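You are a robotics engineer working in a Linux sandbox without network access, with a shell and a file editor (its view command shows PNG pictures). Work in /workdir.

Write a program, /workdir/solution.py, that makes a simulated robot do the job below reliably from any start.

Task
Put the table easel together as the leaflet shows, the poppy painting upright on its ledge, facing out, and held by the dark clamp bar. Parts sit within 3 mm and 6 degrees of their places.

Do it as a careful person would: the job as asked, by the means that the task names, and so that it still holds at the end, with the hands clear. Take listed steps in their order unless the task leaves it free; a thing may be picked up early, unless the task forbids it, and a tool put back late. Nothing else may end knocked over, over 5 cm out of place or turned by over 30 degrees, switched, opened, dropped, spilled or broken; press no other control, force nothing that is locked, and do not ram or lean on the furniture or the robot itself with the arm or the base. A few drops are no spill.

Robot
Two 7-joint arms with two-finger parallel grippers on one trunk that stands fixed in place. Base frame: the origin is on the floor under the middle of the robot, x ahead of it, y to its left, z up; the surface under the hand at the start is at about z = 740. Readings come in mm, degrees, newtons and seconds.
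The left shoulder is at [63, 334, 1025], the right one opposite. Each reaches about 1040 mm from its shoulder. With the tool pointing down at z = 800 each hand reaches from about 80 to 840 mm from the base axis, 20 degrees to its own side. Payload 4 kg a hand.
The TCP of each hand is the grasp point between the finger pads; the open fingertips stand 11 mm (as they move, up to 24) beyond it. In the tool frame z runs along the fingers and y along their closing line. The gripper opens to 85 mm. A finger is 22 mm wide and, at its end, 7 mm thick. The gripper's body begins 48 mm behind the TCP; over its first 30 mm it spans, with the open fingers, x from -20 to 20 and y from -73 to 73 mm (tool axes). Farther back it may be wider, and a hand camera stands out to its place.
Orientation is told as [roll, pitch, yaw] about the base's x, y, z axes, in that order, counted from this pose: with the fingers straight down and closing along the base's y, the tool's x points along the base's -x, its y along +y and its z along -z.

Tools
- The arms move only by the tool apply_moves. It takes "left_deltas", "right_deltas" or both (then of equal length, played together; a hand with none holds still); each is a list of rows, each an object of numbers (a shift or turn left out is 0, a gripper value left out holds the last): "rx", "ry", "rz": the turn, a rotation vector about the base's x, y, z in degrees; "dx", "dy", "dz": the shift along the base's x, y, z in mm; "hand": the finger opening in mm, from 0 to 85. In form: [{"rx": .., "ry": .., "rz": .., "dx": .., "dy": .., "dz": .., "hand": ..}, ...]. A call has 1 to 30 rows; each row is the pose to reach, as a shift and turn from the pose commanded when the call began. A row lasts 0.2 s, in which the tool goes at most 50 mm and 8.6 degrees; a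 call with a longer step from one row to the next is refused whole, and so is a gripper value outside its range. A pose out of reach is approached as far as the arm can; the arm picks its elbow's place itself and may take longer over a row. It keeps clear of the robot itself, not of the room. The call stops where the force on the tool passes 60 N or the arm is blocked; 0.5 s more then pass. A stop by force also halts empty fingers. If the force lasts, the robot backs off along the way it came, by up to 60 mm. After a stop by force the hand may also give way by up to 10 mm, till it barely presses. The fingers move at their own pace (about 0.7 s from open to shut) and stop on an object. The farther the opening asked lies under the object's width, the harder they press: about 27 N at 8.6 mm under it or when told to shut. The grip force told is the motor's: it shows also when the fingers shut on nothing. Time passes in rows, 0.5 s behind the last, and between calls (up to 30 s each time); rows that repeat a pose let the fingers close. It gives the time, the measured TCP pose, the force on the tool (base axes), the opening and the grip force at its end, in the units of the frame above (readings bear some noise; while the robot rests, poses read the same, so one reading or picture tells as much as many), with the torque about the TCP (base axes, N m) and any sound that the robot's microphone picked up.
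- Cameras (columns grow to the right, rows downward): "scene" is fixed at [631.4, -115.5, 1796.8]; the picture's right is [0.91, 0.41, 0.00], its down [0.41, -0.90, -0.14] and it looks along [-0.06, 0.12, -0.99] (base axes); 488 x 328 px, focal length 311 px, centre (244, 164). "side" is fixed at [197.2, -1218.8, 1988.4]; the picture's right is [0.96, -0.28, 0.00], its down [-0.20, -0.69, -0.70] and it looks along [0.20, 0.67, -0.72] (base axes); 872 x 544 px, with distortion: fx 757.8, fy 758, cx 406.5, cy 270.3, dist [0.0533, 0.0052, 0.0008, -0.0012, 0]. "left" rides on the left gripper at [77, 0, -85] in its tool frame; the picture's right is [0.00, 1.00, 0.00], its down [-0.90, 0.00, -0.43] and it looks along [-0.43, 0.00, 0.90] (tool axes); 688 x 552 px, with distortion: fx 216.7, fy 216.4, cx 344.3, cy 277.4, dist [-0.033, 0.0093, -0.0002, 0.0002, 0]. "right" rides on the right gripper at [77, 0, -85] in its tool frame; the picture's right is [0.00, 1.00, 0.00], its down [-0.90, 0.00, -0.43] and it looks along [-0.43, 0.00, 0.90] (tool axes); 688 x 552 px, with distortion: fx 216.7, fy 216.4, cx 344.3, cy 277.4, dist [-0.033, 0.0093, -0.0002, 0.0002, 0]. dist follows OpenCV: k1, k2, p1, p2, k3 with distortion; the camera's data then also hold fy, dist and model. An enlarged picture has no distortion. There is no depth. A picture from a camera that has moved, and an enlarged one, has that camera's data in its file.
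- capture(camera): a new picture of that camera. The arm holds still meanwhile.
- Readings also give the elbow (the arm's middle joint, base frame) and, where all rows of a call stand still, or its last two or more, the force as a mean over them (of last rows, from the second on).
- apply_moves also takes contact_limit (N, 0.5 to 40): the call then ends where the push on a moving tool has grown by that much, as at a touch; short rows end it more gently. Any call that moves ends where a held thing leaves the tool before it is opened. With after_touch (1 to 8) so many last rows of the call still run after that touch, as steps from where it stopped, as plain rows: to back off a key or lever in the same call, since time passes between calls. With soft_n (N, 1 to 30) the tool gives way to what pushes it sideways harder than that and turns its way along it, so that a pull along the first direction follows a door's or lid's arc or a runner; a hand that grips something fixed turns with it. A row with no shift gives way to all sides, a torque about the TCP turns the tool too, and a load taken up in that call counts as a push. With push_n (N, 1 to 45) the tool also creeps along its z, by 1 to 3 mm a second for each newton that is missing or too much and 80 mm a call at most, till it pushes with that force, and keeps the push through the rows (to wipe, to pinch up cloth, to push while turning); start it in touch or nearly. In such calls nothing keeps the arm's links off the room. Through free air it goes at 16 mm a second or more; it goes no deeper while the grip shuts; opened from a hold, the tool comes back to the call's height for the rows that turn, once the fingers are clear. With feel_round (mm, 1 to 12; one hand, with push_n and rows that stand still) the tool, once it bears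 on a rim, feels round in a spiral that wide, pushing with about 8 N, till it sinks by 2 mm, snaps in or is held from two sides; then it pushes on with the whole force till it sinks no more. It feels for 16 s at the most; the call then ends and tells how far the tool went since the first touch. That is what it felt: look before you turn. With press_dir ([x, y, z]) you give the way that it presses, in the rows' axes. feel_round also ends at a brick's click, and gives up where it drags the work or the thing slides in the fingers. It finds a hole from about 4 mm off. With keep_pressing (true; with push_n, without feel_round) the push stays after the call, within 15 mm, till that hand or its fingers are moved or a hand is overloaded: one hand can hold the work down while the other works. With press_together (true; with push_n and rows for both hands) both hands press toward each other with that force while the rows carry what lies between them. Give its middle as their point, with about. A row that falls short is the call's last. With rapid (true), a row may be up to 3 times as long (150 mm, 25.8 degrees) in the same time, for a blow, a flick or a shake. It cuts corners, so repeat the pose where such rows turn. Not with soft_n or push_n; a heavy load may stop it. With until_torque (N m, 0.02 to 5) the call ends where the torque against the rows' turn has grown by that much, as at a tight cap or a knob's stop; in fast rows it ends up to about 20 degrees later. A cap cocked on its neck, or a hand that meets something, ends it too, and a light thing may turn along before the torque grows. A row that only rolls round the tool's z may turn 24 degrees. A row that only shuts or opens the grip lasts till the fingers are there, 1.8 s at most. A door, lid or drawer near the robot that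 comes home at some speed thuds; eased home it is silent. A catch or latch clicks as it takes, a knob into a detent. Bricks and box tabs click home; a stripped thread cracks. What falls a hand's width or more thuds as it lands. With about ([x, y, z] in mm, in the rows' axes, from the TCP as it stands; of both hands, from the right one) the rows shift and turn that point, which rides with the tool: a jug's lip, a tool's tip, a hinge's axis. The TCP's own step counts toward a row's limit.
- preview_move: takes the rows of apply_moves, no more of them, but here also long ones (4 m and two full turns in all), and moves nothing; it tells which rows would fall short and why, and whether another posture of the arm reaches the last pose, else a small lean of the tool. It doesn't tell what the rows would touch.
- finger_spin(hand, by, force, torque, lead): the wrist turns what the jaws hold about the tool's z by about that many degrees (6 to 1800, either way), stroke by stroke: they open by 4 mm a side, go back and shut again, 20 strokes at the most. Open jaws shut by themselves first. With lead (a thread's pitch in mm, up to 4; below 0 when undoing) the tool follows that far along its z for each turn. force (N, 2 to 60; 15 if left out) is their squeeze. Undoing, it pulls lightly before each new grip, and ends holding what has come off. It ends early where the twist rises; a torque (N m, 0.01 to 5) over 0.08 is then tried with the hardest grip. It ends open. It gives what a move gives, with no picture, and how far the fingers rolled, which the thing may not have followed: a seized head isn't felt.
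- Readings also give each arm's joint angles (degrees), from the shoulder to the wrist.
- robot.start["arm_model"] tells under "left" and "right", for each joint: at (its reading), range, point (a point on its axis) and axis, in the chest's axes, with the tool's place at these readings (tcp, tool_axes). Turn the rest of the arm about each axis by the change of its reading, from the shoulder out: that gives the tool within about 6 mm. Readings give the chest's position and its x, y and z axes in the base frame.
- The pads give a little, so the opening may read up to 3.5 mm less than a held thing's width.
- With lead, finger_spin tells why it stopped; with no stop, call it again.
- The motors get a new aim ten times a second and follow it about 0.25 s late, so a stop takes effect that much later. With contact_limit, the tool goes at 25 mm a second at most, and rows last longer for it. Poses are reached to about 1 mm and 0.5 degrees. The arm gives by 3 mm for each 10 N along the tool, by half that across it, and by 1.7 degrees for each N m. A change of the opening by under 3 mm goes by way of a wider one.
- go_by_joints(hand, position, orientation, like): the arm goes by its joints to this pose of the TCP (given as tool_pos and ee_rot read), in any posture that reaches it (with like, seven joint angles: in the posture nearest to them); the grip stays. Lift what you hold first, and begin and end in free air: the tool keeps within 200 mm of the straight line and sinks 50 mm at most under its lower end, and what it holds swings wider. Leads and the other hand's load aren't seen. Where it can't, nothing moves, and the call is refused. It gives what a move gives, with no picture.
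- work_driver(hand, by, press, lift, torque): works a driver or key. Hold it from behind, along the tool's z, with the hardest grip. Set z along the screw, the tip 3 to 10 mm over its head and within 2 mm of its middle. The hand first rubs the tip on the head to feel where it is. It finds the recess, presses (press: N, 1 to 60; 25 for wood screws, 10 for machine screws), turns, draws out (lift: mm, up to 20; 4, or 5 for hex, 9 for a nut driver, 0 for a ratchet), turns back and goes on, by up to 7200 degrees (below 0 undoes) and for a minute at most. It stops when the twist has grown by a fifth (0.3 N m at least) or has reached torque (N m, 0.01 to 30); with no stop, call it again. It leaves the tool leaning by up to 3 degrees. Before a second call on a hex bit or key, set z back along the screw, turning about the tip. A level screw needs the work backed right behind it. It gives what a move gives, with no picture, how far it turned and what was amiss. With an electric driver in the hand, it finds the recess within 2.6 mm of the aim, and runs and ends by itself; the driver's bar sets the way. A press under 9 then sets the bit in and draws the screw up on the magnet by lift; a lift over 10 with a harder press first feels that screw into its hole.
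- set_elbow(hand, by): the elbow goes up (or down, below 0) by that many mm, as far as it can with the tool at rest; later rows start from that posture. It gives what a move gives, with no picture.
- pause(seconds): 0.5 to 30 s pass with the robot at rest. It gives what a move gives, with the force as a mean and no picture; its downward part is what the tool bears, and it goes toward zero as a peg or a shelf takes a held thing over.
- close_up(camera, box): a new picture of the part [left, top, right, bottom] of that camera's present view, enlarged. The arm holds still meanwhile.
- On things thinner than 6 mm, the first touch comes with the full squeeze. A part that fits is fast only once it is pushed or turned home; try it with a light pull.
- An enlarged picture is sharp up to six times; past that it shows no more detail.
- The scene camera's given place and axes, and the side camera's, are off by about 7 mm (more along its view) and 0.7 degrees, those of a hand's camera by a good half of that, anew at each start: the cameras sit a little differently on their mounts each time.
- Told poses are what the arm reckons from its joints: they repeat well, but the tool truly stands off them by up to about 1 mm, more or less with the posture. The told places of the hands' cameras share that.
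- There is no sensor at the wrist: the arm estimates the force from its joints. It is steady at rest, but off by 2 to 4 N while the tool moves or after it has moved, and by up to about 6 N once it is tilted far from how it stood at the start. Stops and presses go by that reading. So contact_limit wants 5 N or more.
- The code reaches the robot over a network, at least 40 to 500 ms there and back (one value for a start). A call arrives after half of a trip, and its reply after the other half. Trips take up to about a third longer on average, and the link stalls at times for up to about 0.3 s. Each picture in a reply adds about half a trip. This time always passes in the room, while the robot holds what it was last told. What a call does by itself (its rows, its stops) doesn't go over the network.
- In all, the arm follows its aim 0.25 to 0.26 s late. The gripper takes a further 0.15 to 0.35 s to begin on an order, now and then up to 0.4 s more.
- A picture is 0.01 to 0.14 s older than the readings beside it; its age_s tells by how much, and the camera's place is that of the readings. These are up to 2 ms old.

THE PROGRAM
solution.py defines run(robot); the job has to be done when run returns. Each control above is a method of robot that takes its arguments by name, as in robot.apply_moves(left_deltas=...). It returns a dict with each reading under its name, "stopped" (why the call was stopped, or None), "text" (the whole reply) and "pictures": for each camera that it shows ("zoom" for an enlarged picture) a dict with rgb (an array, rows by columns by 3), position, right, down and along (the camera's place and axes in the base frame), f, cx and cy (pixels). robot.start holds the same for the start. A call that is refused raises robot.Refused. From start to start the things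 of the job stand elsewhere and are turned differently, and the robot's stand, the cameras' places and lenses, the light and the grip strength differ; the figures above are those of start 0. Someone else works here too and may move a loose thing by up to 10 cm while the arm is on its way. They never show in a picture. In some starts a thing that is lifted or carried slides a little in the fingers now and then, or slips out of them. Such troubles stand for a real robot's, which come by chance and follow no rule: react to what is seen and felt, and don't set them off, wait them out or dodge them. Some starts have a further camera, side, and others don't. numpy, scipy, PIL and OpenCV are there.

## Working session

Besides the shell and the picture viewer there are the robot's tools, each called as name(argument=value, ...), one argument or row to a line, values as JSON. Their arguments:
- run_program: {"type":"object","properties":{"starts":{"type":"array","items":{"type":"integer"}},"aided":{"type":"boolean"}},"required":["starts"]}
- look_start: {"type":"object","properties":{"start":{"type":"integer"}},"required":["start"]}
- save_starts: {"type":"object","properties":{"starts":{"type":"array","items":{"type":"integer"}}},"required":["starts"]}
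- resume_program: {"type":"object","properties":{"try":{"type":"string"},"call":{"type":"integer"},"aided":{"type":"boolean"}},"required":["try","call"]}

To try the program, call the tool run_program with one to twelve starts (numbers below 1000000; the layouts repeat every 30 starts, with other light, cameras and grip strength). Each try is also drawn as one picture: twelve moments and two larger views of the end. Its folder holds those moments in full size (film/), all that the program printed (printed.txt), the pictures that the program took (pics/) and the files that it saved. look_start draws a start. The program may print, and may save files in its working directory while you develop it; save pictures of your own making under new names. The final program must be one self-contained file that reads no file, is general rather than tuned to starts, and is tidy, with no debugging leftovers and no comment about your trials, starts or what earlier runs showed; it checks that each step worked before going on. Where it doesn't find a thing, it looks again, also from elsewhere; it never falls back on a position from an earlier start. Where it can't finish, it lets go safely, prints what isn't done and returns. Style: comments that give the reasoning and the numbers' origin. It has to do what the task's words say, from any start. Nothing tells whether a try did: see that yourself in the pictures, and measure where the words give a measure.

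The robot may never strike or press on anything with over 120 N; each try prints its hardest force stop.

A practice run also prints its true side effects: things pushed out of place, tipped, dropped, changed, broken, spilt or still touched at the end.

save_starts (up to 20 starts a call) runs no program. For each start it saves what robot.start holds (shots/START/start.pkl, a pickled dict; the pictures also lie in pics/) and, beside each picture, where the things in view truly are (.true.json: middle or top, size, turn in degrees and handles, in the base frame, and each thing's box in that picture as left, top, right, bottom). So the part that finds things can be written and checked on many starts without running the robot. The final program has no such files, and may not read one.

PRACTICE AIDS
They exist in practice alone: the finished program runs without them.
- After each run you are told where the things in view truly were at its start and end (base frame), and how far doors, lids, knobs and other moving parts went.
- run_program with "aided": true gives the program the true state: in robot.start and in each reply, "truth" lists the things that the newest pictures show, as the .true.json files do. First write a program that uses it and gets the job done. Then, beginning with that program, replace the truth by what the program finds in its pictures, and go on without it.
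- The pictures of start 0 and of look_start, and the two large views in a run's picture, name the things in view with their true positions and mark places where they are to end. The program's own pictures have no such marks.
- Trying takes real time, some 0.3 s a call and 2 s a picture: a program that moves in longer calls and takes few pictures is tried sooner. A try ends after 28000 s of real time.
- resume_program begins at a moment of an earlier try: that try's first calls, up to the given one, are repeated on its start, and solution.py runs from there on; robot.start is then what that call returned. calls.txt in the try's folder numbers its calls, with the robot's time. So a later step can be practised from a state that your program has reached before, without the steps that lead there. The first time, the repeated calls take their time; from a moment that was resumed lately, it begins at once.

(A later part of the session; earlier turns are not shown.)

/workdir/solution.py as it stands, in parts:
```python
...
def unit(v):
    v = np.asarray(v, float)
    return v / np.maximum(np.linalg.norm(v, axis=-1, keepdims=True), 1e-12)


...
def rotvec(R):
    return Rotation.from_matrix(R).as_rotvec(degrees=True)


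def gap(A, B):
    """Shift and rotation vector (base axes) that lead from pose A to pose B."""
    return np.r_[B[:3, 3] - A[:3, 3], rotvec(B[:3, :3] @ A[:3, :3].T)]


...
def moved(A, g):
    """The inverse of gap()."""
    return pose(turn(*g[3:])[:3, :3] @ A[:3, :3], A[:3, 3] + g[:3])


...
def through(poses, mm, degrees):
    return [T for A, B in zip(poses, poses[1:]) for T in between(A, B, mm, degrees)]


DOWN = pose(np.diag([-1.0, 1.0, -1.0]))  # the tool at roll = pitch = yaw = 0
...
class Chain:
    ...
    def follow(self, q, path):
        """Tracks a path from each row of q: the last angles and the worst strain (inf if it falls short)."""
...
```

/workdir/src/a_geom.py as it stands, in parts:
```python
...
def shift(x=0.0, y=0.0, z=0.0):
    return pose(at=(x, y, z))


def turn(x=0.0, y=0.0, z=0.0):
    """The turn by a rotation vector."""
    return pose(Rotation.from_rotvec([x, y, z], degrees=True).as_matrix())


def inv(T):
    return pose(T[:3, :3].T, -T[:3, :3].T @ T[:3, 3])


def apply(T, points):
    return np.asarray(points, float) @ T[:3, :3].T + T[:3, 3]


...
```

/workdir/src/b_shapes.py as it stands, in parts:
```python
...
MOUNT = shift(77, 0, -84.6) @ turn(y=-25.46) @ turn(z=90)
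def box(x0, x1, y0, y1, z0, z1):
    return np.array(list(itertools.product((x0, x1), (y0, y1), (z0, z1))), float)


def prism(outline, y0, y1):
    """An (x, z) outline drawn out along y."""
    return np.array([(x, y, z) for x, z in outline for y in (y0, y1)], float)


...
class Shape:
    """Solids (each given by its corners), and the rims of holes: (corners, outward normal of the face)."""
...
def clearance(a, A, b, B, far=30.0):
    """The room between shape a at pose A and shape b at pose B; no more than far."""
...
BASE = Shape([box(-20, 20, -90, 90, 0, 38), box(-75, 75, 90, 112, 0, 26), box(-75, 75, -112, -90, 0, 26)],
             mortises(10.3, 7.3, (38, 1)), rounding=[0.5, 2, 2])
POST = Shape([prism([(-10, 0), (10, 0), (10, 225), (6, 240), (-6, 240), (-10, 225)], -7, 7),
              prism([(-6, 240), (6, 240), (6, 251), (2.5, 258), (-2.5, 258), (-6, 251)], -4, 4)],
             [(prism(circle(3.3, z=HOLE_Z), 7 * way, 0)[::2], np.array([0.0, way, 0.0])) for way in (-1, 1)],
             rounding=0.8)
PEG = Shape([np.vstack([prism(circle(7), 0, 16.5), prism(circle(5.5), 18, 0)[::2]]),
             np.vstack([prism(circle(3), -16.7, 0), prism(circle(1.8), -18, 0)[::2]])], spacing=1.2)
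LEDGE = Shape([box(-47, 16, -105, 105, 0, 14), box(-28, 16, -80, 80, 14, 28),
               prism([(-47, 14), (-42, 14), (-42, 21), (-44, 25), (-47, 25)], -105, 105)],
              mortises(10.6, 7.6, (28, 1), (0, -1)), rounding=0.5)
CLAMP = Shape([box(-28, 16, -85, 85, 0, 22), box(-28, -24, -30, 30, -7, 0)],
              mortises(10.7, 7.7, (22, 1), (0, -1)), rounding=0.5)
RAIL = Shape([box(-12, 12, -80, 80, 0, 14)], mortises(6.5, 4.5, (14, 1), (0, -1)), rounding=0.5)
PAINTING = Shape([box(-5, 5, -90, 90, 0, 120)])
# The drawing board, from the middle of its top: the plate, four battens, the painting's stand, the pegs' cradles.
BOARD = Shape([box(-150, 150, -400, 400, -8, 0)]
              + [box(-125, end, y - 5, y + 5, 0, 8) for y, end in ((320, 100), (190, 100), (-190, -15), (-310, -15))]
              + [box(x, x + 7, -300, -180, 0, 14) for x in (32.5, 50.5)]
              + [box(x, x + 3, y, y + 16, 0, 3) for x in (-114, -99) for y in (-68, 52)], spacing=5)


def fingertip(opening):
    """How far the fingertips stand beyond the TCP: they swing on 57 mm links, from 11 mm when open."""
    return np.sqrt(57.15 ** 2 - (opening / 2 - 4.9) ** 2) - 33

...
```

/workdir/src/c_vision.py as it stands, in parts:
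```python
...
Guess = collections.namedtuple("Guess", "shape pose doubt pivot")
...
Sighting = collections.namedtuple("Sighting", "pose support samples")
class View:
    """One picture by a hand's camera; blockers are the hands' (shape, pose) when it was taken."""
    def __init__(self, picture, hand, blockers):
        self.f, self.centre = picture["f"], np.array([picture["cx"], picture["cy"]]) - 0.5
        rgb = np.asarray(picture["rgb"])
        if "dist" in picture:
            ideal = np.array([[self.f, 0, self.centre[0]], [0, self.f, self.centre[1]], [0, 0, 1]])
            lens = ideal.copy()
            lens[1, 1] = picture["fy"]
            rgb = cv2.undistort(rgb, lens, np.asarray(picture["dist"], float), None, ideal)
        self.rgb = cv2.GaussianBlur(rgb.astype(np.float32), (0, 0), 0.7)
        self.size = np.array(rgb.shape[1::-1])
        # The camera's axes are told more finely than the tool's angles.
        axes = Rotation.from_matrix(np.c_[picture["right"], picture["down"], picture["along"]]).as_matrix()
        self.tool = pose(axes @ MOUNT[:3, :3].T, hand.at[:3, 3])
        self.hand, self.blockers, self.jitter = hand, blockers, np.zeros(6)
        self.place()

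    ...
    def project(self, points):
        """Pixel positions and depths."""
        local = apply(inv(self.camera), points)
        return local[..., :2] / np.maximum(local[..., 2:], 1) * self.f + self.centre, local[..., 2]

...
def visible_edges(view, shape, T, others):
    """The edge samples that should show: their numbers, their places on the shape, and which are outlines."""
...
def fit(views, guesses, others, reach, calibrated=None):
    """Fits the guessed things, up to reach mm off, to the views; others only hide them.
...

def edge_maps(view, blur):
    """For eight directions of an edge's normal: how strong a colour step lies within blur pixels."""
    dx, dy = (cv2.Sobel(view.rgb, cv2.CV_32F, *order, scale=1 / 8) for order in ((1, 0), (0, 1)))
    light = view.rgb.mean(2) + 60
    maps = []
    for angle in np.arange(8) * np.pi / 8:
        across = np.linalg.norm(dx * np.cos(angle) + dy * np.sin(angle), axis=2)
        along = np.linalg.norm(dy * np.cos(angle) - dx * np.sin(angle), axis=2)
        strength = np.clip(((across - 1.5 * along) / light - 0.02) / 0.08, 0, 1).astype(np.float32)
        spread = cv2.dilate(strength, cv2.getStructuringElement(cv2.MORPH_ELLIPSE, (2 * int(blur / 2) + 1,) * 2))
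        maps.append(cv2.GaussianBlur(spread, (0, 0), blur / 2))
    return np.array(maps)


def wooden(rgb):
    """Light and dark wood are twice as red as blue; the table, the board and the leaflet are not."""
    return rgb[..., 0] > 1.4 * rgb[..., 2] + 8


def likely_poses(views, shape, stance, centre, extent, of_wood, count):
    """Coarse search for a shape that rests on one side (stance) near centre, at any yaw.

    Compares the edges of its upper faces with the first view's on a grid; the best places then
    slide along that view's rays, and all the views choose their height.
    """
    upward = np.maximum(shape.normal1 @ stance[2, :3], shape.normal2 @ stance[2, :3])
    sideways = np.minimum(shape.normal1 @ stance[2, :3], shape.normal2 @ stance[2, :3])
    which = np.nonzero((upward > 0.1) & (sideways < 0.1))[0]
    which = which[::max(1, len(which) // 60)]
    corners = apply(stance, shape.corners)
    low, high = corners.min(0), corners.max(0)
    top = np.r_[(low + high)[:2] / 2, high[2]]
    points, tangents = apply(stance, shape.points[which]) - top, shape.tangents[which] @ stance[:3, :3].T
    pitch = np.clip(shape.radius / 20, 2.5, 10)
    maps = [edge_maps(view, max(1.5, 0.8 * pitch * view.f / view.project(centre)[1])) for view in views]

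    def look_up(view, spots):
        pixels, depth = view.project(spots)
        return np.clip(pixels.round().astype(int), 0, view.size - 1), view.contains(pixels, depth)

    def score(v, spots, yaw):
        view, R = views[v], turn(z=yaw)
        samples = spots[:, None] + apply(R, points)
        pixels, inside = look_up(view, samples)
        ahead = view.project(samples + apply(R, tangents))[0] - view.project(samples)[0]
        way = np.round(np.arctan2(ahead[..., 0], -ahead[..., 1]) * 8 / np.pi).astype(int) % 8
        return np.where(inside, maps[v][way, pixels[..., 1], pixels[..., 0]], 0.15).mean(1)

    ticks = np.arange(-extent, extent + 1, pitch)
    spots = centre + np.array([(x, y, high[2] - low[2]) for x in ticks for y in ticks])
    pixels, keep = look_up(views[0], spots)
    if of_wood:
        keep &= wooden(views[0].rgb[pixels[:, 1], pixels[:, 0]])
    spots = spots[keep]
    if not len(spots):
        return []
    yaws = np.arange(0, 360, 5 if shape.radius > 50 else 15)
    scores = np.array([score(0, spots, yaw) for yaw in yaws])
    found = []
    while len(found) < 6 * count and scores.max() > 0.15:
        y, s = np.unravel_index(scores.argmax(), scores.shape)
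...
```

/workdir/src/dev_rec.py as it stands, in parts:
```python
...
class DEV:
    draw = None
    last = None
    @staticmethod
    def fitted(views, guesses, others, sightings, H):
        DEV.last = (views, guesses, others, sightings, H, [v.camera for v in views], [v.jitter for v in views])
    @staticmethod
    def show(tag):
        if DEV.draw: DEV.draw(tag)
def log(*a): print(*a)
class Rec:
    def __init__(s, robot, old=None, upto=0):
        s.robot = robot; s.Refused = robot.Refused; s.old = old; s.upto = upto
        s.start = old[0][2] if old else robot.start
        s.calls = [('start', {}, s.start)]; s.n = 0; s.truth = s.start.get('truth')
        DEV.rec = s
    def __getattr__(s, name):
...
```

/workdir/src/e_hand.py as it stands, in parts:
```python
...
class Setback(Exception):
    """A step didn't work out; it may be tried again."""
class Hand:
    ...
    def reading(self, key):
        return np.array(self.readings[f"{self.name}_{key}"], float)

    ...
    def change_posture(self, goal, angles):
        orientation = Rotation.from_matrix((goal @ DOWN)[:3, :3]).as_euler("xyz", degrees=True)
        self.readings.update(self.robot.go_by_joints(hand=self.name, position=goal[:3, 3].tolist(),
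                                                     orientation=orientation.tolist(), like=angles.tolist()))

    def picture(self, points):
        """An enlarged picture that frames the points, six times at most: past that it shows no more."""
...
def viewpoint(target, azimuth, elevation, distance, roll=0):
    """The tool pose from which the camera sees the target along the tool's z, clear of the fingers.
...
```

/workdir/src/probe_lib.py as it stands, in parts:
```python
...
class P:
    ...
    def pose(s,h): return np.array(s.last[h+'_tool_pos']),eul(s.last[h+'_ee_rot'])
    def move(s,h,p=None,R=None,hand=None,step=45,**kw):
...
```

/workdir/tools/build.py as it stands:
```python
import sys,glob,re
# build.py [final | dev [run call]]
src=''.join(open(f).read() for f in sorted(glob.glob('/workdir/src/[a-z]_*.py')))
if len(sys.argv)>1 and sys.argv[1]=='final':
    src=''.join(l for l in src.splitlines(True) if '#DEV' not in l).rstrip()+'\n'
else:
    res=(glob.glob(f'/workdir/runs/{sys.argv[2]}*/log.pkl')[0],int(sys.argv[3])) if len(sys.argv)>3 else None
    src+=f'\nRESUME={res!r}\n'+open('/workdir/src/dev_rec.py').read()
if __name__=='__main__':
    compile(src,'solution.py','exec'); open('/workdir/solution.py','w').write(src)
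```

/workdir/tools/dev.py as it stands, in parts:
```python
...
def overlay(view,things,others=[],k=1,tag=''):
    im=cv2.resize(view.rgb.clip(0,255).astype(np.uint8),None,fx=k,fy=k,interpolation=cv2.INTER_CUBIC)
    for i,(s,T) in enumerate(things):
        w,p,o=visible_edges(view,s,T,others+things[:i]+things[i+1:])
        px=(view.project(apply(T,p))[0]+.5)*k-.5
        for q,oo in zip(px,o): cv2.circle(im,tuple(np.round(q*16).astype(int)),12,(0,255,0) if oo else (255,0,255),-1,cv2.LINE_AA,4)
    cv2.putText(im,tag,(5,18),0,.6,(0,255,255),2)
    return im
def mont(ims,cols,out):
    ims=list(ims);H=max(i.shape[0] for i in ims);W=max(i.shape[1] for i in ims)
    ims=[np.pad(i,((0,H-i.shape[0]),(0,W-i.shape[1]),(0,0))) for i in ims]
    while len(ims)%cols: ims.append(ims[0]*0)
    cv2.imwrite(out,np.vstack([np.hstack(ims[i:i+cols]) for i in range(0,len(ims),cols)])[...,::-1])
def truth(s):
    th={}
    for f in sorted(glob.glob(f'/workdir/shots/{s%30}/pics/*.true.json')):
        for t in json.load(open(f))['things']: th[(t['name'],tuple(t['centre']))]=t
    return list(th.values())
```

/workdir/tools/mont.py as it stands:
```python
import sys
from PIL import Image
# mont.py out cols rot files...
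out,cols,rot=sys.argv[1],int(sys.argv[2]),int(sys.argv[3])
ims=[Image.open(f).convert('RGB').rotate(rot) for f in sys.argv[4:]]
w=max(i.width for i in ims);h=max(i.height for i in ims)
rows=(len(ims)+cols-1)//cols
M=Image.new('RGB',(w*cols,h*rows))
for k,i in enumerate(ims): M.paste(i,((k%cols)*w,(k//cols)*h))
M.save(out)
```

View /workdir/start0/pics/000_side.png

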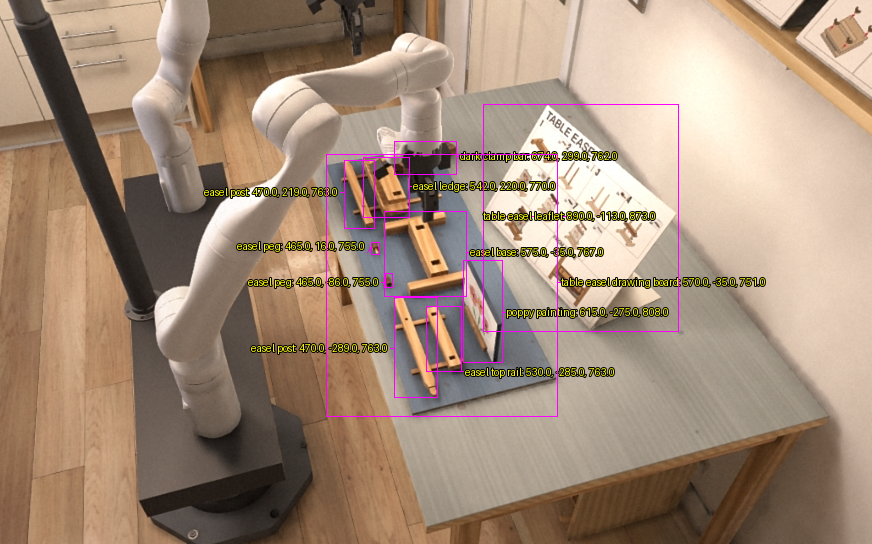

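View /workdir/start0/pics/000_right.png

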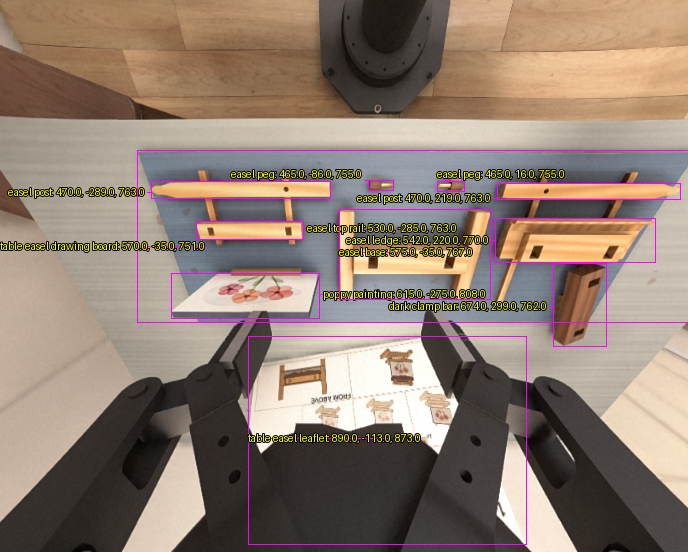

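```bash
cd /workdir && cat > /tmp/a.py <<'E'
exec(open('/workdir/tools/dev.py').read())
st=pickle.load(open('shots/0/start.pkl','rb'))
print(st['arm_model']['left']['range'], st['arm_model']['right']['range']); print(st.keys())
for s in range(30):
    th={t['name']:t for t in truth(s)}
    L=th['table easel leaflet']; T=shift(*L['centre'])@turn(z=L['yaw']+90)
    out=[]
    for n in ('easel ledge','dark clamp bar','easel top rail'):
        t=th.get(n)
        if not t: out.append('none'); continue
        P=inv(T)@shift(*t['centre'])@turn(z=t['yaw'])
        c=apply(P,[(i*t['size'][0]/2,j*t['size'][1]/2,0) for i in np.linspace(-1,1,20) for j in (-1,1)])
        d=np.hypot(np.maximum(0,-96.5-c[:,0]),np.maximum(0,abs(c[:,1])-210)).min()
        E=np.array(th['easel base']['centre'])
        out.append(f"{n[-5:]} {(np.array(t['centre'])-E)[:2]} yaw {t['yaw']} tilt {t['tilt']} gap {d:.0f}")
    print(s,E[:2],*out,sep=' | ')
E
python3 /tmp/a.py
```

```text
[[-175.0, 175.0], [-126.0, 126.0], [-175.0, 175.0], [2.0, 145.0], [-175.0, 175.0], [-117.0, 117.0], [-175.0, 175.0]] [[-175.0, 175.0], [-126.0, 126.0], [-175.0, 175.0], [2.0, 145.0], [-175.0, 175.0], [-117.0, 117.0], [-175.0, 175.0]]
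dict_keys(['stopped', 'text', 'clock', 'left_tool_pos', 'left_ee_rot', 'left_contact_force', 'left_wrist_torque', 'left_opening', 'left_gripper_force', 'left_joint angles', 'left_elbow', 'right_tool_pos', 'right_ee_rot', 'right_contact_force', 'right_wrist_torque', 'right_opening', 'right_gripper_force', 'right_joint angles', 'right_elbow', 'chest position', 'chest axes', 'pictures', 'arm_model'])
0 | [575. -35.] | ledge [-33. 255.] yaw -90.0 tilt 0 gap 183 | p bar [ 99. 334.] yaw 18.0 tilt 10 gap 218 |  rail [ -45. -250.] yaw -90.0 tilt 0 gap 263
1 | [525.  15.] | ledge [-33. 255.] yaw -90.0 tilt 0 gap 179 | p bar [ 98. 269.] yaw -81.0 tilt 13 gap 94 |  rail [140. -90.] yaw 87.0 tilt 0 gap 36
2 | [425.  15.] | ledge [-33. 255.] yaw -90.0 tilt 0 gap 211 | p bar [111. 308.] yaw 136.0 tilt 5 gap 22 |  rail [ -45. -250.] yaw -90.0 tilt 0 gap 258
3 | [475. -85.] | ledge [-33. 255.] yaw -90.0 tilt 0 gap 186 | p bar [ 57. 255.] yaw -90.0 tilt 0 gap 108 |  rail [ -11. -214.] yaw 76.0 tilt 0 gap 155
4 | [575. -35.] | ledge [-33. 255.] yaw -90.0 tilt 0 gap 190 | p bar [136. 313.] yaw -24.0 tilt 12 gap 33 |  rail [-159. -223.] yaw 97.0 tilt 19 gap 365
5 | [525. -35.] | ledge [-33. 255.] yaw -90.0 tilt 0 gap 172 | p bar [ 89. 251.] yaw -66.0 tilt 0 gap 48 |  rail [-162. -281.] yaw 91.0 tilt 28 gap 351
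6 | [425. -85.] | ledge [-33. 255.] yaw -90.0 tilt 0 gap 165 | p bar [ 82. 312.] yaw 108.0 tilt 2 gap 34 |  rail [ 104. -289.] yaw -65.0 tilt 0 gap 127Traceback (most recent call last):
  File "/tmp/a.py", line 6, in <module>
    L=th['table easel leaflet']; T=shift(*L['centre'])@turn(z=L['yaw']+90)
      ~~^^^^^^^^^^^^^^^^^^^^^^^
KeyError: 'table easel leaflet'
```

```bash
cd /workdir && sed -i "s/    L=th\['table easel leaflet'\]; T/    L=th.get('table easel leaflet') or dict(centre=[2000,0,0],yaw=-90); T/" /tmp/a.py && python3 /tmp/a.py | tail -23; python3 tools/mont.py v/a.png 2 0 shots/2/pics/000_left.png shots/4/pics/000_left.png shots/7/pics/000_left.png shots/1/pics/000_right.png
```

```text
7 | [525. 115.] | ledge [-33. 255.] yaw -90.0 tilt 0 gap 1381 | p bar [105. 279.] yaw 65.0 tilt 9 gap 1243 |  rail [ -18. -254.] yaw -105.0 tilt 3 gap 1364
8 | [575.  65.] | ledge [-49. 306.] yaw -90.0 tilt 4 gap 1347 | p bar [ 89. 330.] yaw 80.0 tilt 2 gap 1231 |  rail [ -58. -332.] yaw -97.0 tilt 5 gap 1365
9 | [525. 115.] | ledge [-33. 255.] yaw -90.0 tilt 0 gap 1381 | p bar [132. 271.] yaw 167.0 tilt 10 gap 1172 |  rail [-177. -207.] yaw 92.0 tilt 0 gap 1541
10 | [475. -35.] | ledge [-30. 354.] yaw 87.0 tilt 6 gap 200 | p bar [150. 274.] yaw -174.0 tilt 11 gap 67 |  rail [ -45. -250.] yaw -90.0 tilt 0 gap 213
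11 | [425. -35.] | ledge [-33. 255.] yaw -90.0 tilt 0 gap 162 | p bar [131. 267.] yaw 6.0 tilt 10 gap 105 |  rail [ -49. -313.] yaw 98.0 tilt 0 gap 222
12 | [575.  65.] | ledge [-33. 255.] yaw -90.0 tilt 0 gap 1330 | p bar [110. 290.] yaw 95.0 tilt 1 gap 1191 |  rail [ -38. -338.] yaw 86.0 tilt 5 gap 1349
13 | [525. -35.] | ledge [-33. 255.] yaw -90.0 tilt 0 gap 192 | p bar [152. 275.] yaw -2.0 tilt 11 gap 117 |  rail [ -45. -250.] yaw -90.0 tilt 0 gap 252
14 | [525. -35.] | ledge [ -6. 283.] yaw 89.0 tilt 0 gap 169 | p bar [ 88. 309.] yaw 81.0 tilt 1 gap 111 |  rail [ -37. -313.] yaw -102.0 tilt 0 gap 242
15 | [425. -35.] | ledge [-47. 297.] yaw -93.0 tilt 0 gap 208 | p bar [ 47. 274.] yaw 89.0 tilt 0 gap 135 |  rail [ -45. -250.] yaw -90.0 tilt 0 gap 200
16 | [425.  65.] | ledge [-33. 255.] yaw -90.0 tilt 0 gap 219 | p bar [135. 290.] yaw 166.0 tilt 9 gap 32 |  rail [  87. -248.] yaw -98.0 tilt 0 gap 115
17 | [575.  15.] | ledge [-33. 255.] yaw -90.0 tilt 0 gap 169 | p bar [123. 291.] yaw -158.0 tilt 10 gap 153 |  rail [ -42. -297.] yaw 105.0 tilt 5 gap 245
18 | [475.  65.] | ledge [-33. 255.] yaw -90.0 tilt 0 gap 1430 | p bar [ 88. 306.] yaw 67.0 tilt 1 gap 1308 |  rail [   3. -222.] yaw 93.0 tilt 0 gap 1410
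19 | [575. -35.] | ledge [-33. 255.] yaw -90.0 tilt 0 gap 1330 | p bar [121. 207.] yaw 94.0 tilt 10 gap 1180 |  rail [ -25. -232.] yaw -91.0 tilt 0 gap 1340
20 | [575.  15.] | ledge [-33. 255.] yaw -90.0 tilt 0 gap 1330 | p bar [116. 332.] yaw 104.0 tilt 10 gap 1172 |  rail [ 103. -226.] yaw -68.0 tilt 0 gap 1187
21 | [475.  15.] | ledge [-33. 255.] yaw -90.0 tilt 0 gap 187 | p bar [122. 299.] yaw 42.0 tilt 10 gap 113 |  rail [ -28. -220.] yaw -80.0 tilt 4 gap 260
22 | [475.  15.] | ledge [ 14. 338.] yaw -100.0 tilt 6 gap 188 | p bar [126. 219.] yaw 101.0 tilt 10 gap 31 |  rail [ -45. -250.] yaw -90.0 tilt 0 gap 233
23 | [525. 115.] | ledge [-33. 255.] yaw -90.0 tilt 0 gap 1381 | p bar [113. 335.] yaw 133.0 tilt 1 gap 1207 |  rail [-173. -266.] yaw 87.0 tilt 0 gap 1535
24 | [575. -85.] | ledge [-33. 255.] yaw -90.0 tilt 0 gap 1330 | p bar [113. 278.] yaw 176.0 tilt 10 gap 1129 |  rail [  78. -215.] yaw 95.0 tilt 0 gap 1242
25 | [425.  65.] | ledge [-33. 255.] yaw -90.0 tilt 0 gap 194 | p bar [100. 240.] yaw 121.0 tilt 8 gap 36 |  rail [ -11. -288.] yaw -87.0 tilt 24 gap 241
26 | [575.  65.] | ledge [-25. 289.] yaw 91.0 tilt 0 gap 1321 | p bar [ 63. 228.] yaw 92.0 tilt 1 gap 1241 |  rail [ 121. -289.] yaw 48.0 tilt 0 gap 1145
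27 | [575. -35.] | ledge [-33. 255.] yaw -90.0 tilt 0 gap 1330 | p bar [110. 290.] yaw -168.0 tilt 10 gap 1132 |  rail [ -43. -347.] yaw -90.0 tilt 5 gap 1363
28 | [475.  15.] | ledge [-33. 255.] yaw -90.0 tilt 0 gap 174 | p bar [ 57. 255.] yaw -90.0 tilt 0 gap 93 |  rail [-167.  -36.] yaw 83.0 tilt 14 gap 318
29 | [475.  15.] | ledge [-20. 323.] yaw 88.0 tilt 0 gap 1421 | p bar [116. 218.] yaw 95.0 tilt 10 gap 1283 |  rail [ -45. -250.] yaw -90.0 tilt 0 gap 1462
```

View /workdir/v/a.png

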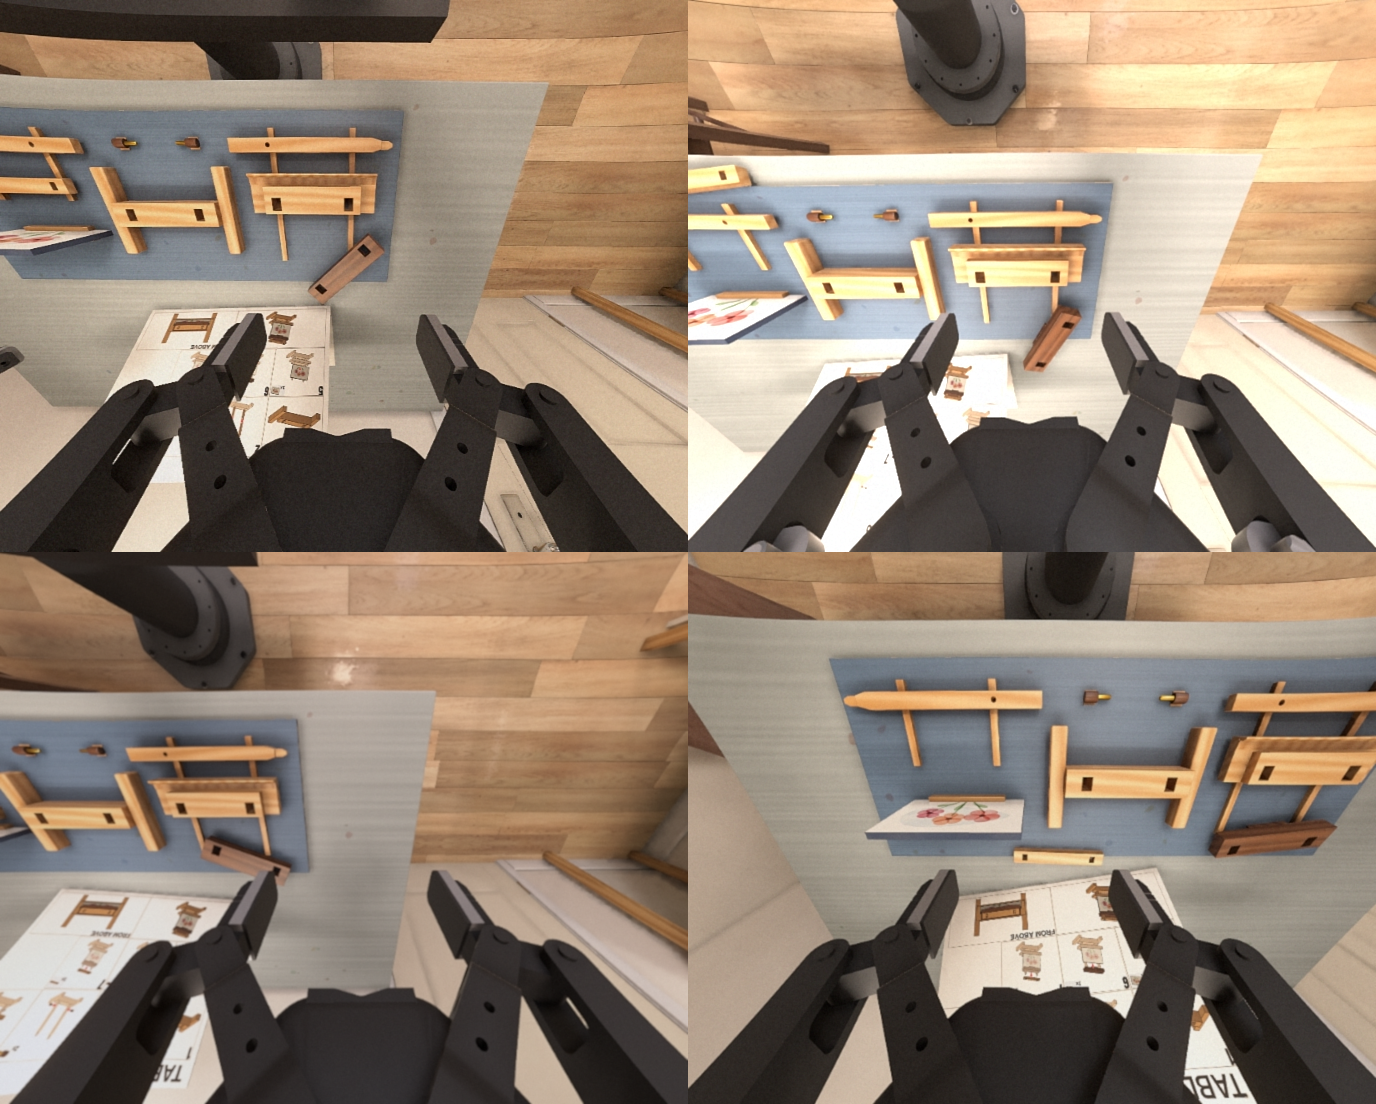

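```bash
cd /workdir && python3 - <<'E'
import re
p='src/b_shapes.py'; s=open(p).read()
s=s.replace('''for y in (-68, 52)], spacing=5)
''','''for y in (-68, 52)], spacing=5)
# Only to keep clear of, also from the board's top: the table, and the room behind the board in which
# the leaflet leans back (265 mm high, at 54 degrees).
TABLE = Shape([box(-400, 700, -800, 800, -60, -8)], spacing=200)
LEAFLET = Shape([prism([(160, -8), (352, 257), (480, -8)], -360, 360)], spacing=15)
''')
open(p,'w').write(s)
p='src/c_vision.py'; s=open(p).read()
s=s.replace('''def edge_maps(view, blur):
    """For eight directions of an edge's normal: how strong a colour step lies within blur pixels."""
''','''def edge_maps(view, blur, known):
    """For eight directions of an edge's normal: how strong a colour step lies within blur pixels.

    Steps that the known things account for are left out.
    """
    explained = np.zeros(view.rgb.shape[:2], np.uint8)
    for shape, T in known:
        which, points, _ = visible_edges(view, shape, T, [thing for thing in known if thing[1] is not T])
        ends = [view.project(apply(T, points + way * shape.tangents[which]))[0] for way in (-2, 2)]
        cv2.polylines(explained, np.stack(ends, 1).round().astype(np.int32), False, 1, 3)
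''')
s=s.replace('''.astype(np.float32)
        spread =''','''.astype(np.float32)
        strength[explained > 0] = 0
        spread =''')
s=s.replace('''    """Light and dark wood are twice as red as blue; the table, the board and the leaflet are not."""
    return rgb[..., 0] > 1.4 * rgb[..., 2] + 8''','''    """Wood, even dark or overexposed, is a quarter redder than blue; the table and the board are not."""
    return rgb[..., 0] > 1.22 * rgb[..., 2] + 4''')
s=s.replace('def likely_poses(views, shape, stance, centre, extent, of_wood, count):','def likely_poses(views, shape, stance, centre, extent, known, count):')
s=s.replace('view.project(centre)[1])) for view in views]','view.project(centre)[1]), known) for view in views]')
s=s.replace('    if of_wood:\n','    if shape is not PAINTING:\n')
open(p,'w').write(s)
E
cat > src/f_bench.py <<'E'
# ---------------------------------------------------------------------------
# The bench: what lies where, and how a hand gets about without touching it
# ---------------------------------------------------------------------------

EASY = 12.0  # the highest strain (see Chain.strain) that a planned posture may have


class Part:
    def __init__(self, name, shape):
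        self.name, self.shape = name, shape
        self.pose = None  # None while it isn't known
        self.fitted = False  # whether it has its place in the easel


def swing(A, B, long_way=False):
    """Poses from A to B: the tool's axis tilts the short way while the tool spins about it."""
    axis = np.cross(A[:3, 2], B[:3, 2])
    tilt = unit(axis) * np.degrees(np.arctan2(np.linalg.norm(axis), A[:3, 2] @ B[:3, 2]))
    spin = rotvec((turn(*tilt) @ A)[:3, :3].T @ B[:3, :3])[2]
    spin -= 360 * np.sign(spin) * long_way
    n = int(1 + max(abs(spin) / 12, np.linalg.norm(tilt) / 12))
    return [moved(A, np.r_[B[:3, 3] - A[:3, 3], tilt] * t) @ turn(z=spin * t) for t in np.arange(n + 1) / n]


def raised(T, level):
    return shift(z=max(0, level - T[2, 3])) @ T


class Bench:
    def __init__(self, robot):
        self.robot = robot
        readings = dict(robot.start)
        self.hands = [Hand(robot, readings, "right"), Hand(robot, readings, "left")]
        self.board, self.base = Part("drawing board", BOARD), Part("base", BASE)
        self.posts = [Part("post", POST), Part("post", POST)]
        self.pegs = [Part("peg", PEG), Part("peg", PEG)]
        self.ledge, self.painting = Part("ledge", LEDGE), Part("painting", PAINTING)
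        self.clamp, self.rail = Part("clamp bar", CLAMP), Part("top rail", RAIL)
        # Large parts come first: once they are known, their edges can't be taken for a smaller one's.
        self.parts = [self.board, self.base, self.ledge, *self.posts, self.painting, self.clamp, self.rail, *self.pegs]

    def other(self, hand):
        return self.hands[hand is self.hands[0]]

    def things(self, without=()):
        """Shape and pose of all known parts, held ones too."""
        for hand in self.hands:
            if hand.load:
                hand.load.pose = hand.at @ hand.hold
        return [(part.shape, part.pose) for part in self.parts if part.pose is not None and part not in without]

    def obstacles(self, hand, without=()):
        other = self.other(hand)
        return self.things([hand.load, *without]) + [(other.shape, other.at), (TABLE, self.board.pose),
                                                     (LEAFLET, self.board.pose @ shift(x=self.leaflet_back))]

    def room(self, hand, T, obstacles):
        """How far the hand at T, with its load, is from everything else."""
        movers = [(hand.shape, T)] + ([(hand.load.shape, T @ hand.hold)] if hand.load else [])
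        return min(clearance(*mover, *thing) for mover in movers for thing in obstacles)

    def route(self, hand, goal, long_way):
        """The lowest way to the goal that leaves 20 mm of room, or as much as its ends have."""
        start, obstacles = hand.at, self.obstacles(hand)
        wanted = min(20, self.room(hand, start, obstacles) - 2, self.room(hand, goal, obstacles) - 2)
        lowest = min(start[2, 3], goal[2, 3])
        for level in np.arange(lowest, max(lowest, self.board.pose[2, 3] + 460) + 1, 45):
            way = [start] + swing(raised(start, level), raised(goal, level), long_way) + [goal]
            if all(self.room(hand, T, obstacles) >= wanted for T in through(way, 20, 6)):
                return way
        return None

    def travel(self, hand, paths, opening=None):
        """Goes to the beginning of one of the paths, best first, that the arm can follow. Gives its number."""
        joints = hand.reading("joint angles")[None]
        options = []
        for k, path in enumerate(paths):
            for long_way in (False, True):
                way = swing(hand.at, path[0], long_way)
                there, on_the_way = hand.chain.follow(joints, way)
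                strain = max(hand.chain.follow(there, path)[1][0], on_the_way[0] / 2)
                if strain < EASY:
                    options.append((strain + 0.2 * len(way) + 0.3 * k, k, long_way))
        for _, k, long_way in sorted(options):
            way = self.route(hand, paths[k][0], long_way)
            if way and np.isfinite(hand.chain.follow(joints, way)[1][0]):
                hand.move(way[1:], opening, 0.6 if hand.load else 1.0)
                return k
        # No path suits the present posture: change it high above the bench.
        for k, path in enumerate(paths):
            level = self.board.pose[2, 3] + 380
            above = raised(path[0], level)
            postures, strains = hand.chain.postures([above] + path)
            if len(postures) and strains[0] < 1.5 * EASY:
                log('posture change', hand.name, postures[0], strains[0])  #DEV
                hand.move([raised(hand.at, level)], opening)
                hand.change_posture(above, postures[0])
                hand.move([path[0]])
                return k
        raise Setback(f"the {hand.name} arm can't get there")

    def park(self, hand):
        """In front of its own shoulder, well above the finished easel."""
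        spot = hand.chain.points[1] * (1, 1, 0) + (380, 70 * hand.side, self.board.pose[2, 3] + 340)
        if np.linalg.norm(hand.at[:3, 3] - spot) > 20:
            self.travel(hand, [[shift(*spot) @ turn(z=-yaw * hand.side) @ DOWN] for yaw in (135, 90, 180)])

    def face(self, hand, target, directions, distance, rolls=(180, 90, -90, 0)):
        """Brings the camera to that distance from the target, in one of the directions (azimuth, elevation)."""
        obstacles, other = self.obstacles(hand), self.other(hand)
        # The lens is wide: the hand may stand more upright than the line of sight, most so when side-on.
        steeper = {180: 5, 90: 25, -90: 25, 0: 10}
        goals = []
        for azimuth, elevation in directions:
            eye = apply(shift(*target) @ turn(z=azimuth) @ turn(y=-elevation), (distance, 0, 0))
            for roll in rolls:
                T = viewpoint(eye, azimuth, min(90, elevation + steeper[roll]), 0, roll)
                if self.room(hand, T, obstacles) > 20 and clearance(hand.shape, T, other.shape, other.at, 70) > 60:
                    goals.append([T])
        self.travel(hand, goals)

    def view(self, hand, points, margin=0.0):
        """An enlarged picture of the points and of margin mm around them."""
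        points = (np.reshape(points, (-1, 1, 3)) + margin * np.vstack([np.eye(3), -np.eye(3)])).reshape(-1, 3)
        return View(hand.picture(points), hand, [(each.shape, each.at) for each in self.hands])


E
cat > src/g_survey.py <<'E'
# ---------------------------------------------------------------------------
# Finding things
# ---------------------------------------------------------------------------

SEEN = 0.68  # a true fit has this share of its outline borne out, a chance one less
LEVEL = [0.1, 0.1]  # doubt in roll and pitch for what stands on the table

# The sides on which a part may rest, the usual one first.
STANCES = {POST: [turn(x=90), turn(y=90)], PEG: [np.eye(4), turn(x=-90)],
           LEDGE: [np.eye(4)], CLAMP: [np.eye(4)], RAIL: [np.eye(4), turn(y=90)], PAINTING: [np.eye(4)]}


def doubt(T, shift_mm, tilt, yaw):
    """Deviations in a part's own axes, from those about the level and the upright axes."""
    return np.r_[[shift_mm] * 3, np.where(np.abs(T[2, :3]) > 0.7, yaw, tilt)]


class Survey(Bench):
    leaflet_back = 0.0

    def find_base(self):
        """Roughly, in the hands' pictures as they stand."""
        blockers = [(hand.shape, hand.at) for hand in self.hands]
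        sightings = []
        for hand in self.hands:
            view = View(hand.lens, hand, blockers)
            for _, T in likely_poses([view], BASE, np.eye(4), np.array([500, 0, 745.0]), 300, [], 4):
                sightings += fit([view], [Guess(BASE, T, [15, 15, 8, *LEVEL, 5], BASE.middle)], [], 8)
        best = max(sightings, key=lambda s: s.support * (s.samples > 150), default=None)
        if best is None or best.support < SEEN:
            raise Setback("the easel's base isn't to be seen")
        # The base is alike from both sides; the easel is built to face the robot, as the painting does.
        self.base.pose = best.pose @ turn(z=180 * (best.pose[0, 0] < 0))
        self.board.pose = self.base.pose
        log('base', self.base.pose[:3, 3], round(best.support, 2))  #DEV

    def calibrate(self, hand):
        """Three views of the base with the hand turned differently tell how its camera sits."""
        views = []
        for azimuth, elevation, roll in ((180 - 40 * hand.side, 60, 180), (0, 80, 0), (90 * hand.side, 55, 0)):
            self.face(hand, apply(self.base.pose, BASE.middle), [(azimuth, elevation), (azimuth, 85)], 270, [roll])
            views.append(self.view(hand, apply(self.base.pose, BASE.corners), 45))
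        for reach in (16, 4):
            guesses = [Guess(BASE, self.base.pose, [10, 10, 10, *LEVEL, 3], BASE.middle)]
            self.base.pose = fit(views, guesses, [], reach, hand)[0].pose
        DEV.show('calib')  #DEV
        log('calib', hand.name, gap(MOUNT, hand.mount), self.base.pose[:3, 3], DEV.last[3][0].support)  #DEV
        return views

    def overview(self, hand, y):
        """Two views from above of the board's stretch around y; gives them and that stretch's middle."""
        middle = self.board.pose @ shift(y=y)
        views = []
        for azimuth in (180, 0):
            self.face(hand, middle[:3, 3], [(azimuth, 78), (azimuth, 86)], 370, [90, -90])
            views.append(self.view(hand, apply(middle, box(-240, 240, -190, 190, 0, 1))))
        return views, middle[:3, 3]

    def search(self, part, views, middle, extent, stances):
        """The best sighting of the part in the views, or None."""
        known = self.things([part])
        sightings = []
        for stance in stances:
            for _, T in likely_poses(views, part.shape, stance, middle, extent, known, 4):
                seen = fit(views, [Guess(part.shape, T, doubt(T, 8, 10, 6), part.shape.middle)], known, 8)[0]
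                log('   cand', part.name, apply(seen.pose, part.shape.middle), round(seen.support, 2), seen.samples, round(min(clearance(part.shape, seen.pose, *thing) for thing in known), 1))  #DEV
                if seen.support > SEEN and min(clearance(part.shape, seen.pose, *thing) for thing in known) > -3:
                    sightings.append(seen)
        return max(sightings, key=lambda s: s.support, default=None)

    def survey(self):
        self.find_base()
        stretches = []
        for hand in self.hands:
            self.park(self.other(hand))
            self.calibrate(hand)
            stretches.append(self.overview(hand, 220 * hand.side))
        views = [view for pair, _ in stretches for view in pair]
        guess = Guess(BOARD, self.board.pose, [15, 15, 0.3, *LEVEL, 3], BOARD.middle)
        self.board.pose = fit(views, [guess], self.things([self.board]), 16)[0].pose
        DEV.show('board')  #DEV
        for part in self.parts[2:]:
            found = [self.search(part, pair, middle, 260, STANCES[part.shape][:1]) for pair, middle in stretches]
            best = max(filter(None, found), key=lambda s: s.support, default=None)
            part.pose = best and best.pose
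            DEV.compare(part, best)  #DEV
        DEV.scene(views, self)  #DEV


def run(robot):
    Survey(robot).survey()
E
python3 - <<'E'
p='/workdir/src/dev_rec.py'; s=open(p).read()
s=s.replace('''def log(*a)''','''    @staticmethod
    def compare(part, seen=None):
        if part.pose is None: print(part.name, 'NOT FOUND'); return
        c = apply(part.pose, part.shape.middle)
        cands = [t for t in (DEV.rec.truth or []) if t['name'].endswith(part.name)]
        t = min(cands, key=lambda t: np.linalg.norm(c - t['centre']), default=None)
        print(part.name, c, rotvec(part.pose[:3, :3]), seen and (round(float(seen.support), 2), int(seen.samples)), 'err', t and c - t['centre'])
    @staticmethod
    def scene(views, bench):
        if DEV.draw:
            DEV.last = (views, [Guess(s, T, 0, 0) for s, T in bench.things()], [], [Sighting(T, 0, 0) for s, T in bench.things()], None, [v.camera for v in views], None)
            DEV.draw('scene')
def log(*a)''')
open(p,'w').write(s)
E
python3 - <<'E'
import pickle
l=pickle.load(open('/workdir/runs/008_start3/log.pkl','rb'))
print(type(l), l[0].keys())
E
grep -n "truth" src/probe_lib.py solution.py | head; python3 tools/build.py dev
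```

```text
<class 'list'> dict_keys(['position', 'right', 'down', 'along', 'f', 'cx', 'cy', 'age_s', 'rgb', 'cam', 'tag', 'tool', 'truth', 'opening', 'joints'])
src/probe_lib.py:36:        pic['tool']={h:s.pose(h) for h in('left','right')}; pic['truth']=r.get('truth'); pic['opening']={h:s.last[h+'_opening'] for h in('left','right')}
solution.py:185:        pic['tool']={h:s.pose(h) for h in('left','right')}; pic['truth']=r.get('truth'); pic['opening']={h:s.last[h+'_opening'] for h in('left','right')}
```

```bash
cd /workdir && python3 - <<'E'
import pickle
l=pickle.load(open('/workdir/runs/008_start3/log.pkl','rb'))
print(str(l[3]['truth'])[:1200])
E
```

```text
[{'name': 'easel post', 'centre': [370.0, 169.0, 763.0], 'size': [14.0, 20.0, 258.0], 'yaw': 91.0, 'tilt': 90, 'foot_top_z': [756.0, 770.0]}, {'name': 'easel peg', 'centre': [365.0, -34.0, 755.0], 'size': [14.0, 14.0, 36.0], 'yaw': -164.0, 'tilt': 90, 'foot_top_z': [748.0, 762.0]}, {'name': 'easel post', 'centre': [370.0, -339.0, 763.0], 'size': [14.0, 20.0, 258.0], 'yaw': 89.0, 'tilt': 90, 'foot_top_z': [756.0, 770.0]}, {'name': 'easel peg', 'centre': [365.0, -136.0, 755.0], 'size': [14.0, 14.0, 36.0], 'yaw': -164.0, 'tilt': 90, 'foot_top_z': [748.0, 762.0]}, {'name': 'easel ledge', 'centre': [442.0, 170.0, 770.0], 'size': [210.0, 63.0, 28.0], 'yaw': -90.0, 'tilt': 0, 'foot_top_z': [756.0, 784.0]}, {'name': 'poppy painting', 'centre': [515.0, -325.0, 808.0], 'size': [180.0, 10.0, 120.0], 'yaw': -90.0, 'tilt': 0, 'foot_top_z': [748.0, 868.0]}, {'name': 'dark clamp bar', 'centre': [532.0, 170.0, 763.0], 'size': [170.0, 44.0, 29.0], 'yaw': -90.0, 'tilt': 0, 'foot_top_z': [749.0, 778.0]}, {'name': 'easel top rail', 'centre': [464.0, -299.0, 755.0], 'size': [160.0, 24.0, 14.0], 'yaw': 76.0, 'tilt': 0, 'foot_top_z':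 [748.0, 762.0]}, {'name': 'easel base', 'centre': [475.0, -85.0, 767.0]
```

run_program(
  starts=[0],
  aided=true,
)

```text
start 0: the program ran to its end; ended at 53 s after 22 calls; force stops 0; side effects: none; picture: runs/009_start0/film.png
truly, at the start (base frame, mm): easel post middle [470.0, 219.0, 763.0], turned 89.0 degrees; easel peg middle [465.0, 16.0, 755.0], turned -164.0 degrees; easel post middle [470.0, -289.0, 763.0], turned 91.0 degrees; easel peg middle [465.0, -86.0, 755.0], turned -164.0 degrees; easel ledge middle [542.0, 220.0, 770.0], turned -90.0 degrees; poppy painting middle [615.0, -275.0, 808.0], turned -90.0 degrees; dark clamp bar middle [674.0, 299.0, 762.0], turned 18.0 degrees; easel top rail middle [530.0, -285.0, 763.0], turned -90.0 degrees; easel base middle [575.0, -35.0, 767.0], turned -90.0 degrees; table easel drawing board middle [570.0, -35.0, 751.0], turned -90.0 degrees; table easel leaflet middle [890.0, -113.0, 873.0], turned -78.0 degrees
truly, at the end (base frame, mm): easel post middle [470.0, 219.0, 763.0], turned 89.0 degrees; easel peg middle [465.0, 16.0, 755.0], turned -164.0 degrees; easel post middle [470.0, -289.0, 763.0], turned 91.0 degrees; easel peg middle [465.0, -86.0, 755.0], turned -164.0 degrees; easel ledge middle [542.0, 220.0, 770.0], turned -90.0 degrees; poppy painting middle [615.0, -275.0, 808.0], turned -90.0 degrees; dark clamp bar middle [674.0, 299.0, 762.0], turned 18.0 degrees; easel top rail middle [530.0, -285.0, 763.0], turned -90.0 degrees; easel base middle [575.0, -35.0, 767.0], turned -90.0 degrees; table easel drawing board middle [570.0, -35.0, 751.0], turned -90.0 degrees; table easel leaflet middle [890.0, -113.0, 873.0], turned -78.0 degrees
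  cand painting [ 614.89 -286.81  806.36] 0.58 326 -2.5
   cand painting [ 614.89 -286.81  806.36] 0.58 326 -2.5
   cand painting [771.66  83.59 785.75] 0.28 432 -4.5
   cand painting [771.66  83.59 785.75] 0.28 432 -4.5
   cand painting [812.98  75.67 790.29] 0.33 407 5.2
   cand painting [749.94  88.9  790.62] 0.25 417 -4.9
painting [ 615.55 -275.32  806.8 ] [-0.07 -0.13  0.12] (0.96, 326) err [ 0.55 -0.32 -1.2 ]
   cand clamp bar [ 524.74 -294.67  764.05] 0.45 566 -1.3
   cand clamp bar [ 825.93 -215.68  758.94] 0.43 572 30.0
   cand clamp bar [ 822.05 -197.07  759.26] 0.47 563 30.0
   cand clamp bar [ 824.85 -265.89  766.65] 0.31 534 30.0
   cand clamp bar [675.82 299.06 762.62] 0.99 572 -1.6
   cand clamp bar [675.88 299.28 762.4 ] 0.65 568 -4.0
   cand clamp bar [657.53 293.62 771.15] 0.47 541 -5.9
   cand clamp bar [790.55  -5.48 746.64] 0.4 547 22.3
clamp bar [675.82 299.06 762.62] [ -7.46   9.26 107.26] (0.99, 572) err [1.82 0.06 0.62]
   cand top rail [ 530.47 -285.35  761.41] 0.99 418 -2.4
   cand top rail [ 530.47 -285.35  761.41] 0.99 418 -2.4
   cand top rail [ 530.52 -276.37  761.4 ] 0.55 421 -2.5
   cand top rail [ 530.52 -276.37  761.4 ] 0.55 421 -2.5
   cand top rail [779.05   1.88 742.23] 0.4 440 20.0
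   cand top rail [779.06   1.87 742.23] 0.4 440 20.0
   cand top rail [782.12 -13.16 742.88] 0.37 423 30.0
   cand top rail [782.12 -13.16 742.88] 0.37 423 30.0
top rail [ 530.47 -285.35  761.41] [-0.12 -0.55  0.1 ] (0.99, 418) err [ 0.47 -0.35 -1.59]
   cand peg [ 830.55 -206.9   764.91] 0.68 191 30.0
   cand peg [ 825.21 -206.38  779.01] 0.59 194 30.0
   cand peg [ 843.07 -249.92  759.99] 0.57 189 30.0
   cand peg [ 846.26 -250.01  755.85] 0.55 191 30.0
   cand peg [797.55 -60.42 754.62] 0.78 184 30.0
   cand peg [791.28 -55.2  767.52] 0.69 159 30.0
   cand peg [844.84 -59.64 754.06] 0.78 194 30.0
   cand peg [794.12 -23.49 777.33] 0.75 195 30.0
peg [844.84 -59.64 754.06] [  -0.49    8.03 -166.88] (0.78, 194) err [379.84  26.36  -0.94]
   cand peg [ 830.55 -206.9   764.91] 0.68 191 30.0
   cand peg [ 825.21 -206.38  779.01] 0.59 194 30.0
   cand peg [ 843.07 -249.92  759.99] 0.57 189 30.0
   cand peg [ 846.26 -250.01  755.85] 0.55 191 30.0
   cand peg [797.55 -60.42 754.62] 0.78 184 24.0
   cand peg [791.28 -55.2  767.52] 0.69 159 30.0
   cand peg [794.12 -23.49 777.33] 0.75 195 30.0
   cand peg [792.62 -27.79 779.93] 0.56 198 30.0
peg [797.55 -60.42 754.62] [  -1.27   13.35 -134.43] (0.78, 184) err [332.55  25.58  -0.38]
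cpu 79 real 107
```

```bash
cd /workdir && cat > tools/replay.py <<'E'
# replay.py runprefix [tags...]: replays a logged run offline with the present sources; draws the tagged fits to v/
import sys
args=sys.argv[1:]
exec(open('/workdir/tools/dev.py').read())
folder=glob.glob(f'/workdir/runs/{args[0]}*')[0]
if 'own' in args:
    _o,_m=overlay,mont
    exec(open(folder+'/solution.py').read())
RESUME=(folder+'/log.pkl',10**6)
for f in glob.glob('/workdir/v/r_*.png'): os.remove(f)
def draw(tag):
    if not any(tag.startswith(a) or a=='all' for a in args[1:]): return
    views,guesses,others,sightings,H,cams,jit=DEV.last
    ims=[]
    for v,c in zip(views,cams):
        old=v.camera; v.camera=c
        ims.append(overlay(v,[(g.shape,s.pose) for g,s in zip(guesses,sightings)],others,1,f'{DEV.rec.n} {tag}'))
        v.camera=old
    mont(ims,2,f'/workdir/v/r_{DEV.rec.n:03d}_{tag}.png')
DEV.draw=draw
class Off:
    offline=1
    class Refused(Exception): pass
run(Off())
E
head -60 runs/009_start0/dev.txt | cut -c1-220; time python3 tools/replay.py 009 all > /tmp/o.txt; ls v
```

```text
a.png
b.png
c.pnghead: cannot open 'runs/009_start0/dev.txt' for reading: No such file or directory
Traceback (most recent call last):
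  File "/workdir/tools/replay.py", line 24, in <module>
    run(Off())
    ~~~^^^^^^^
  File "<string>", line 52, in run
FileNotFoundError: [Errno 2] No such file or directory: '/workdir/runs/009_start0/log.pkl'

real	0m0.449s
user	0m0.556s
sys	0m0.052s
```

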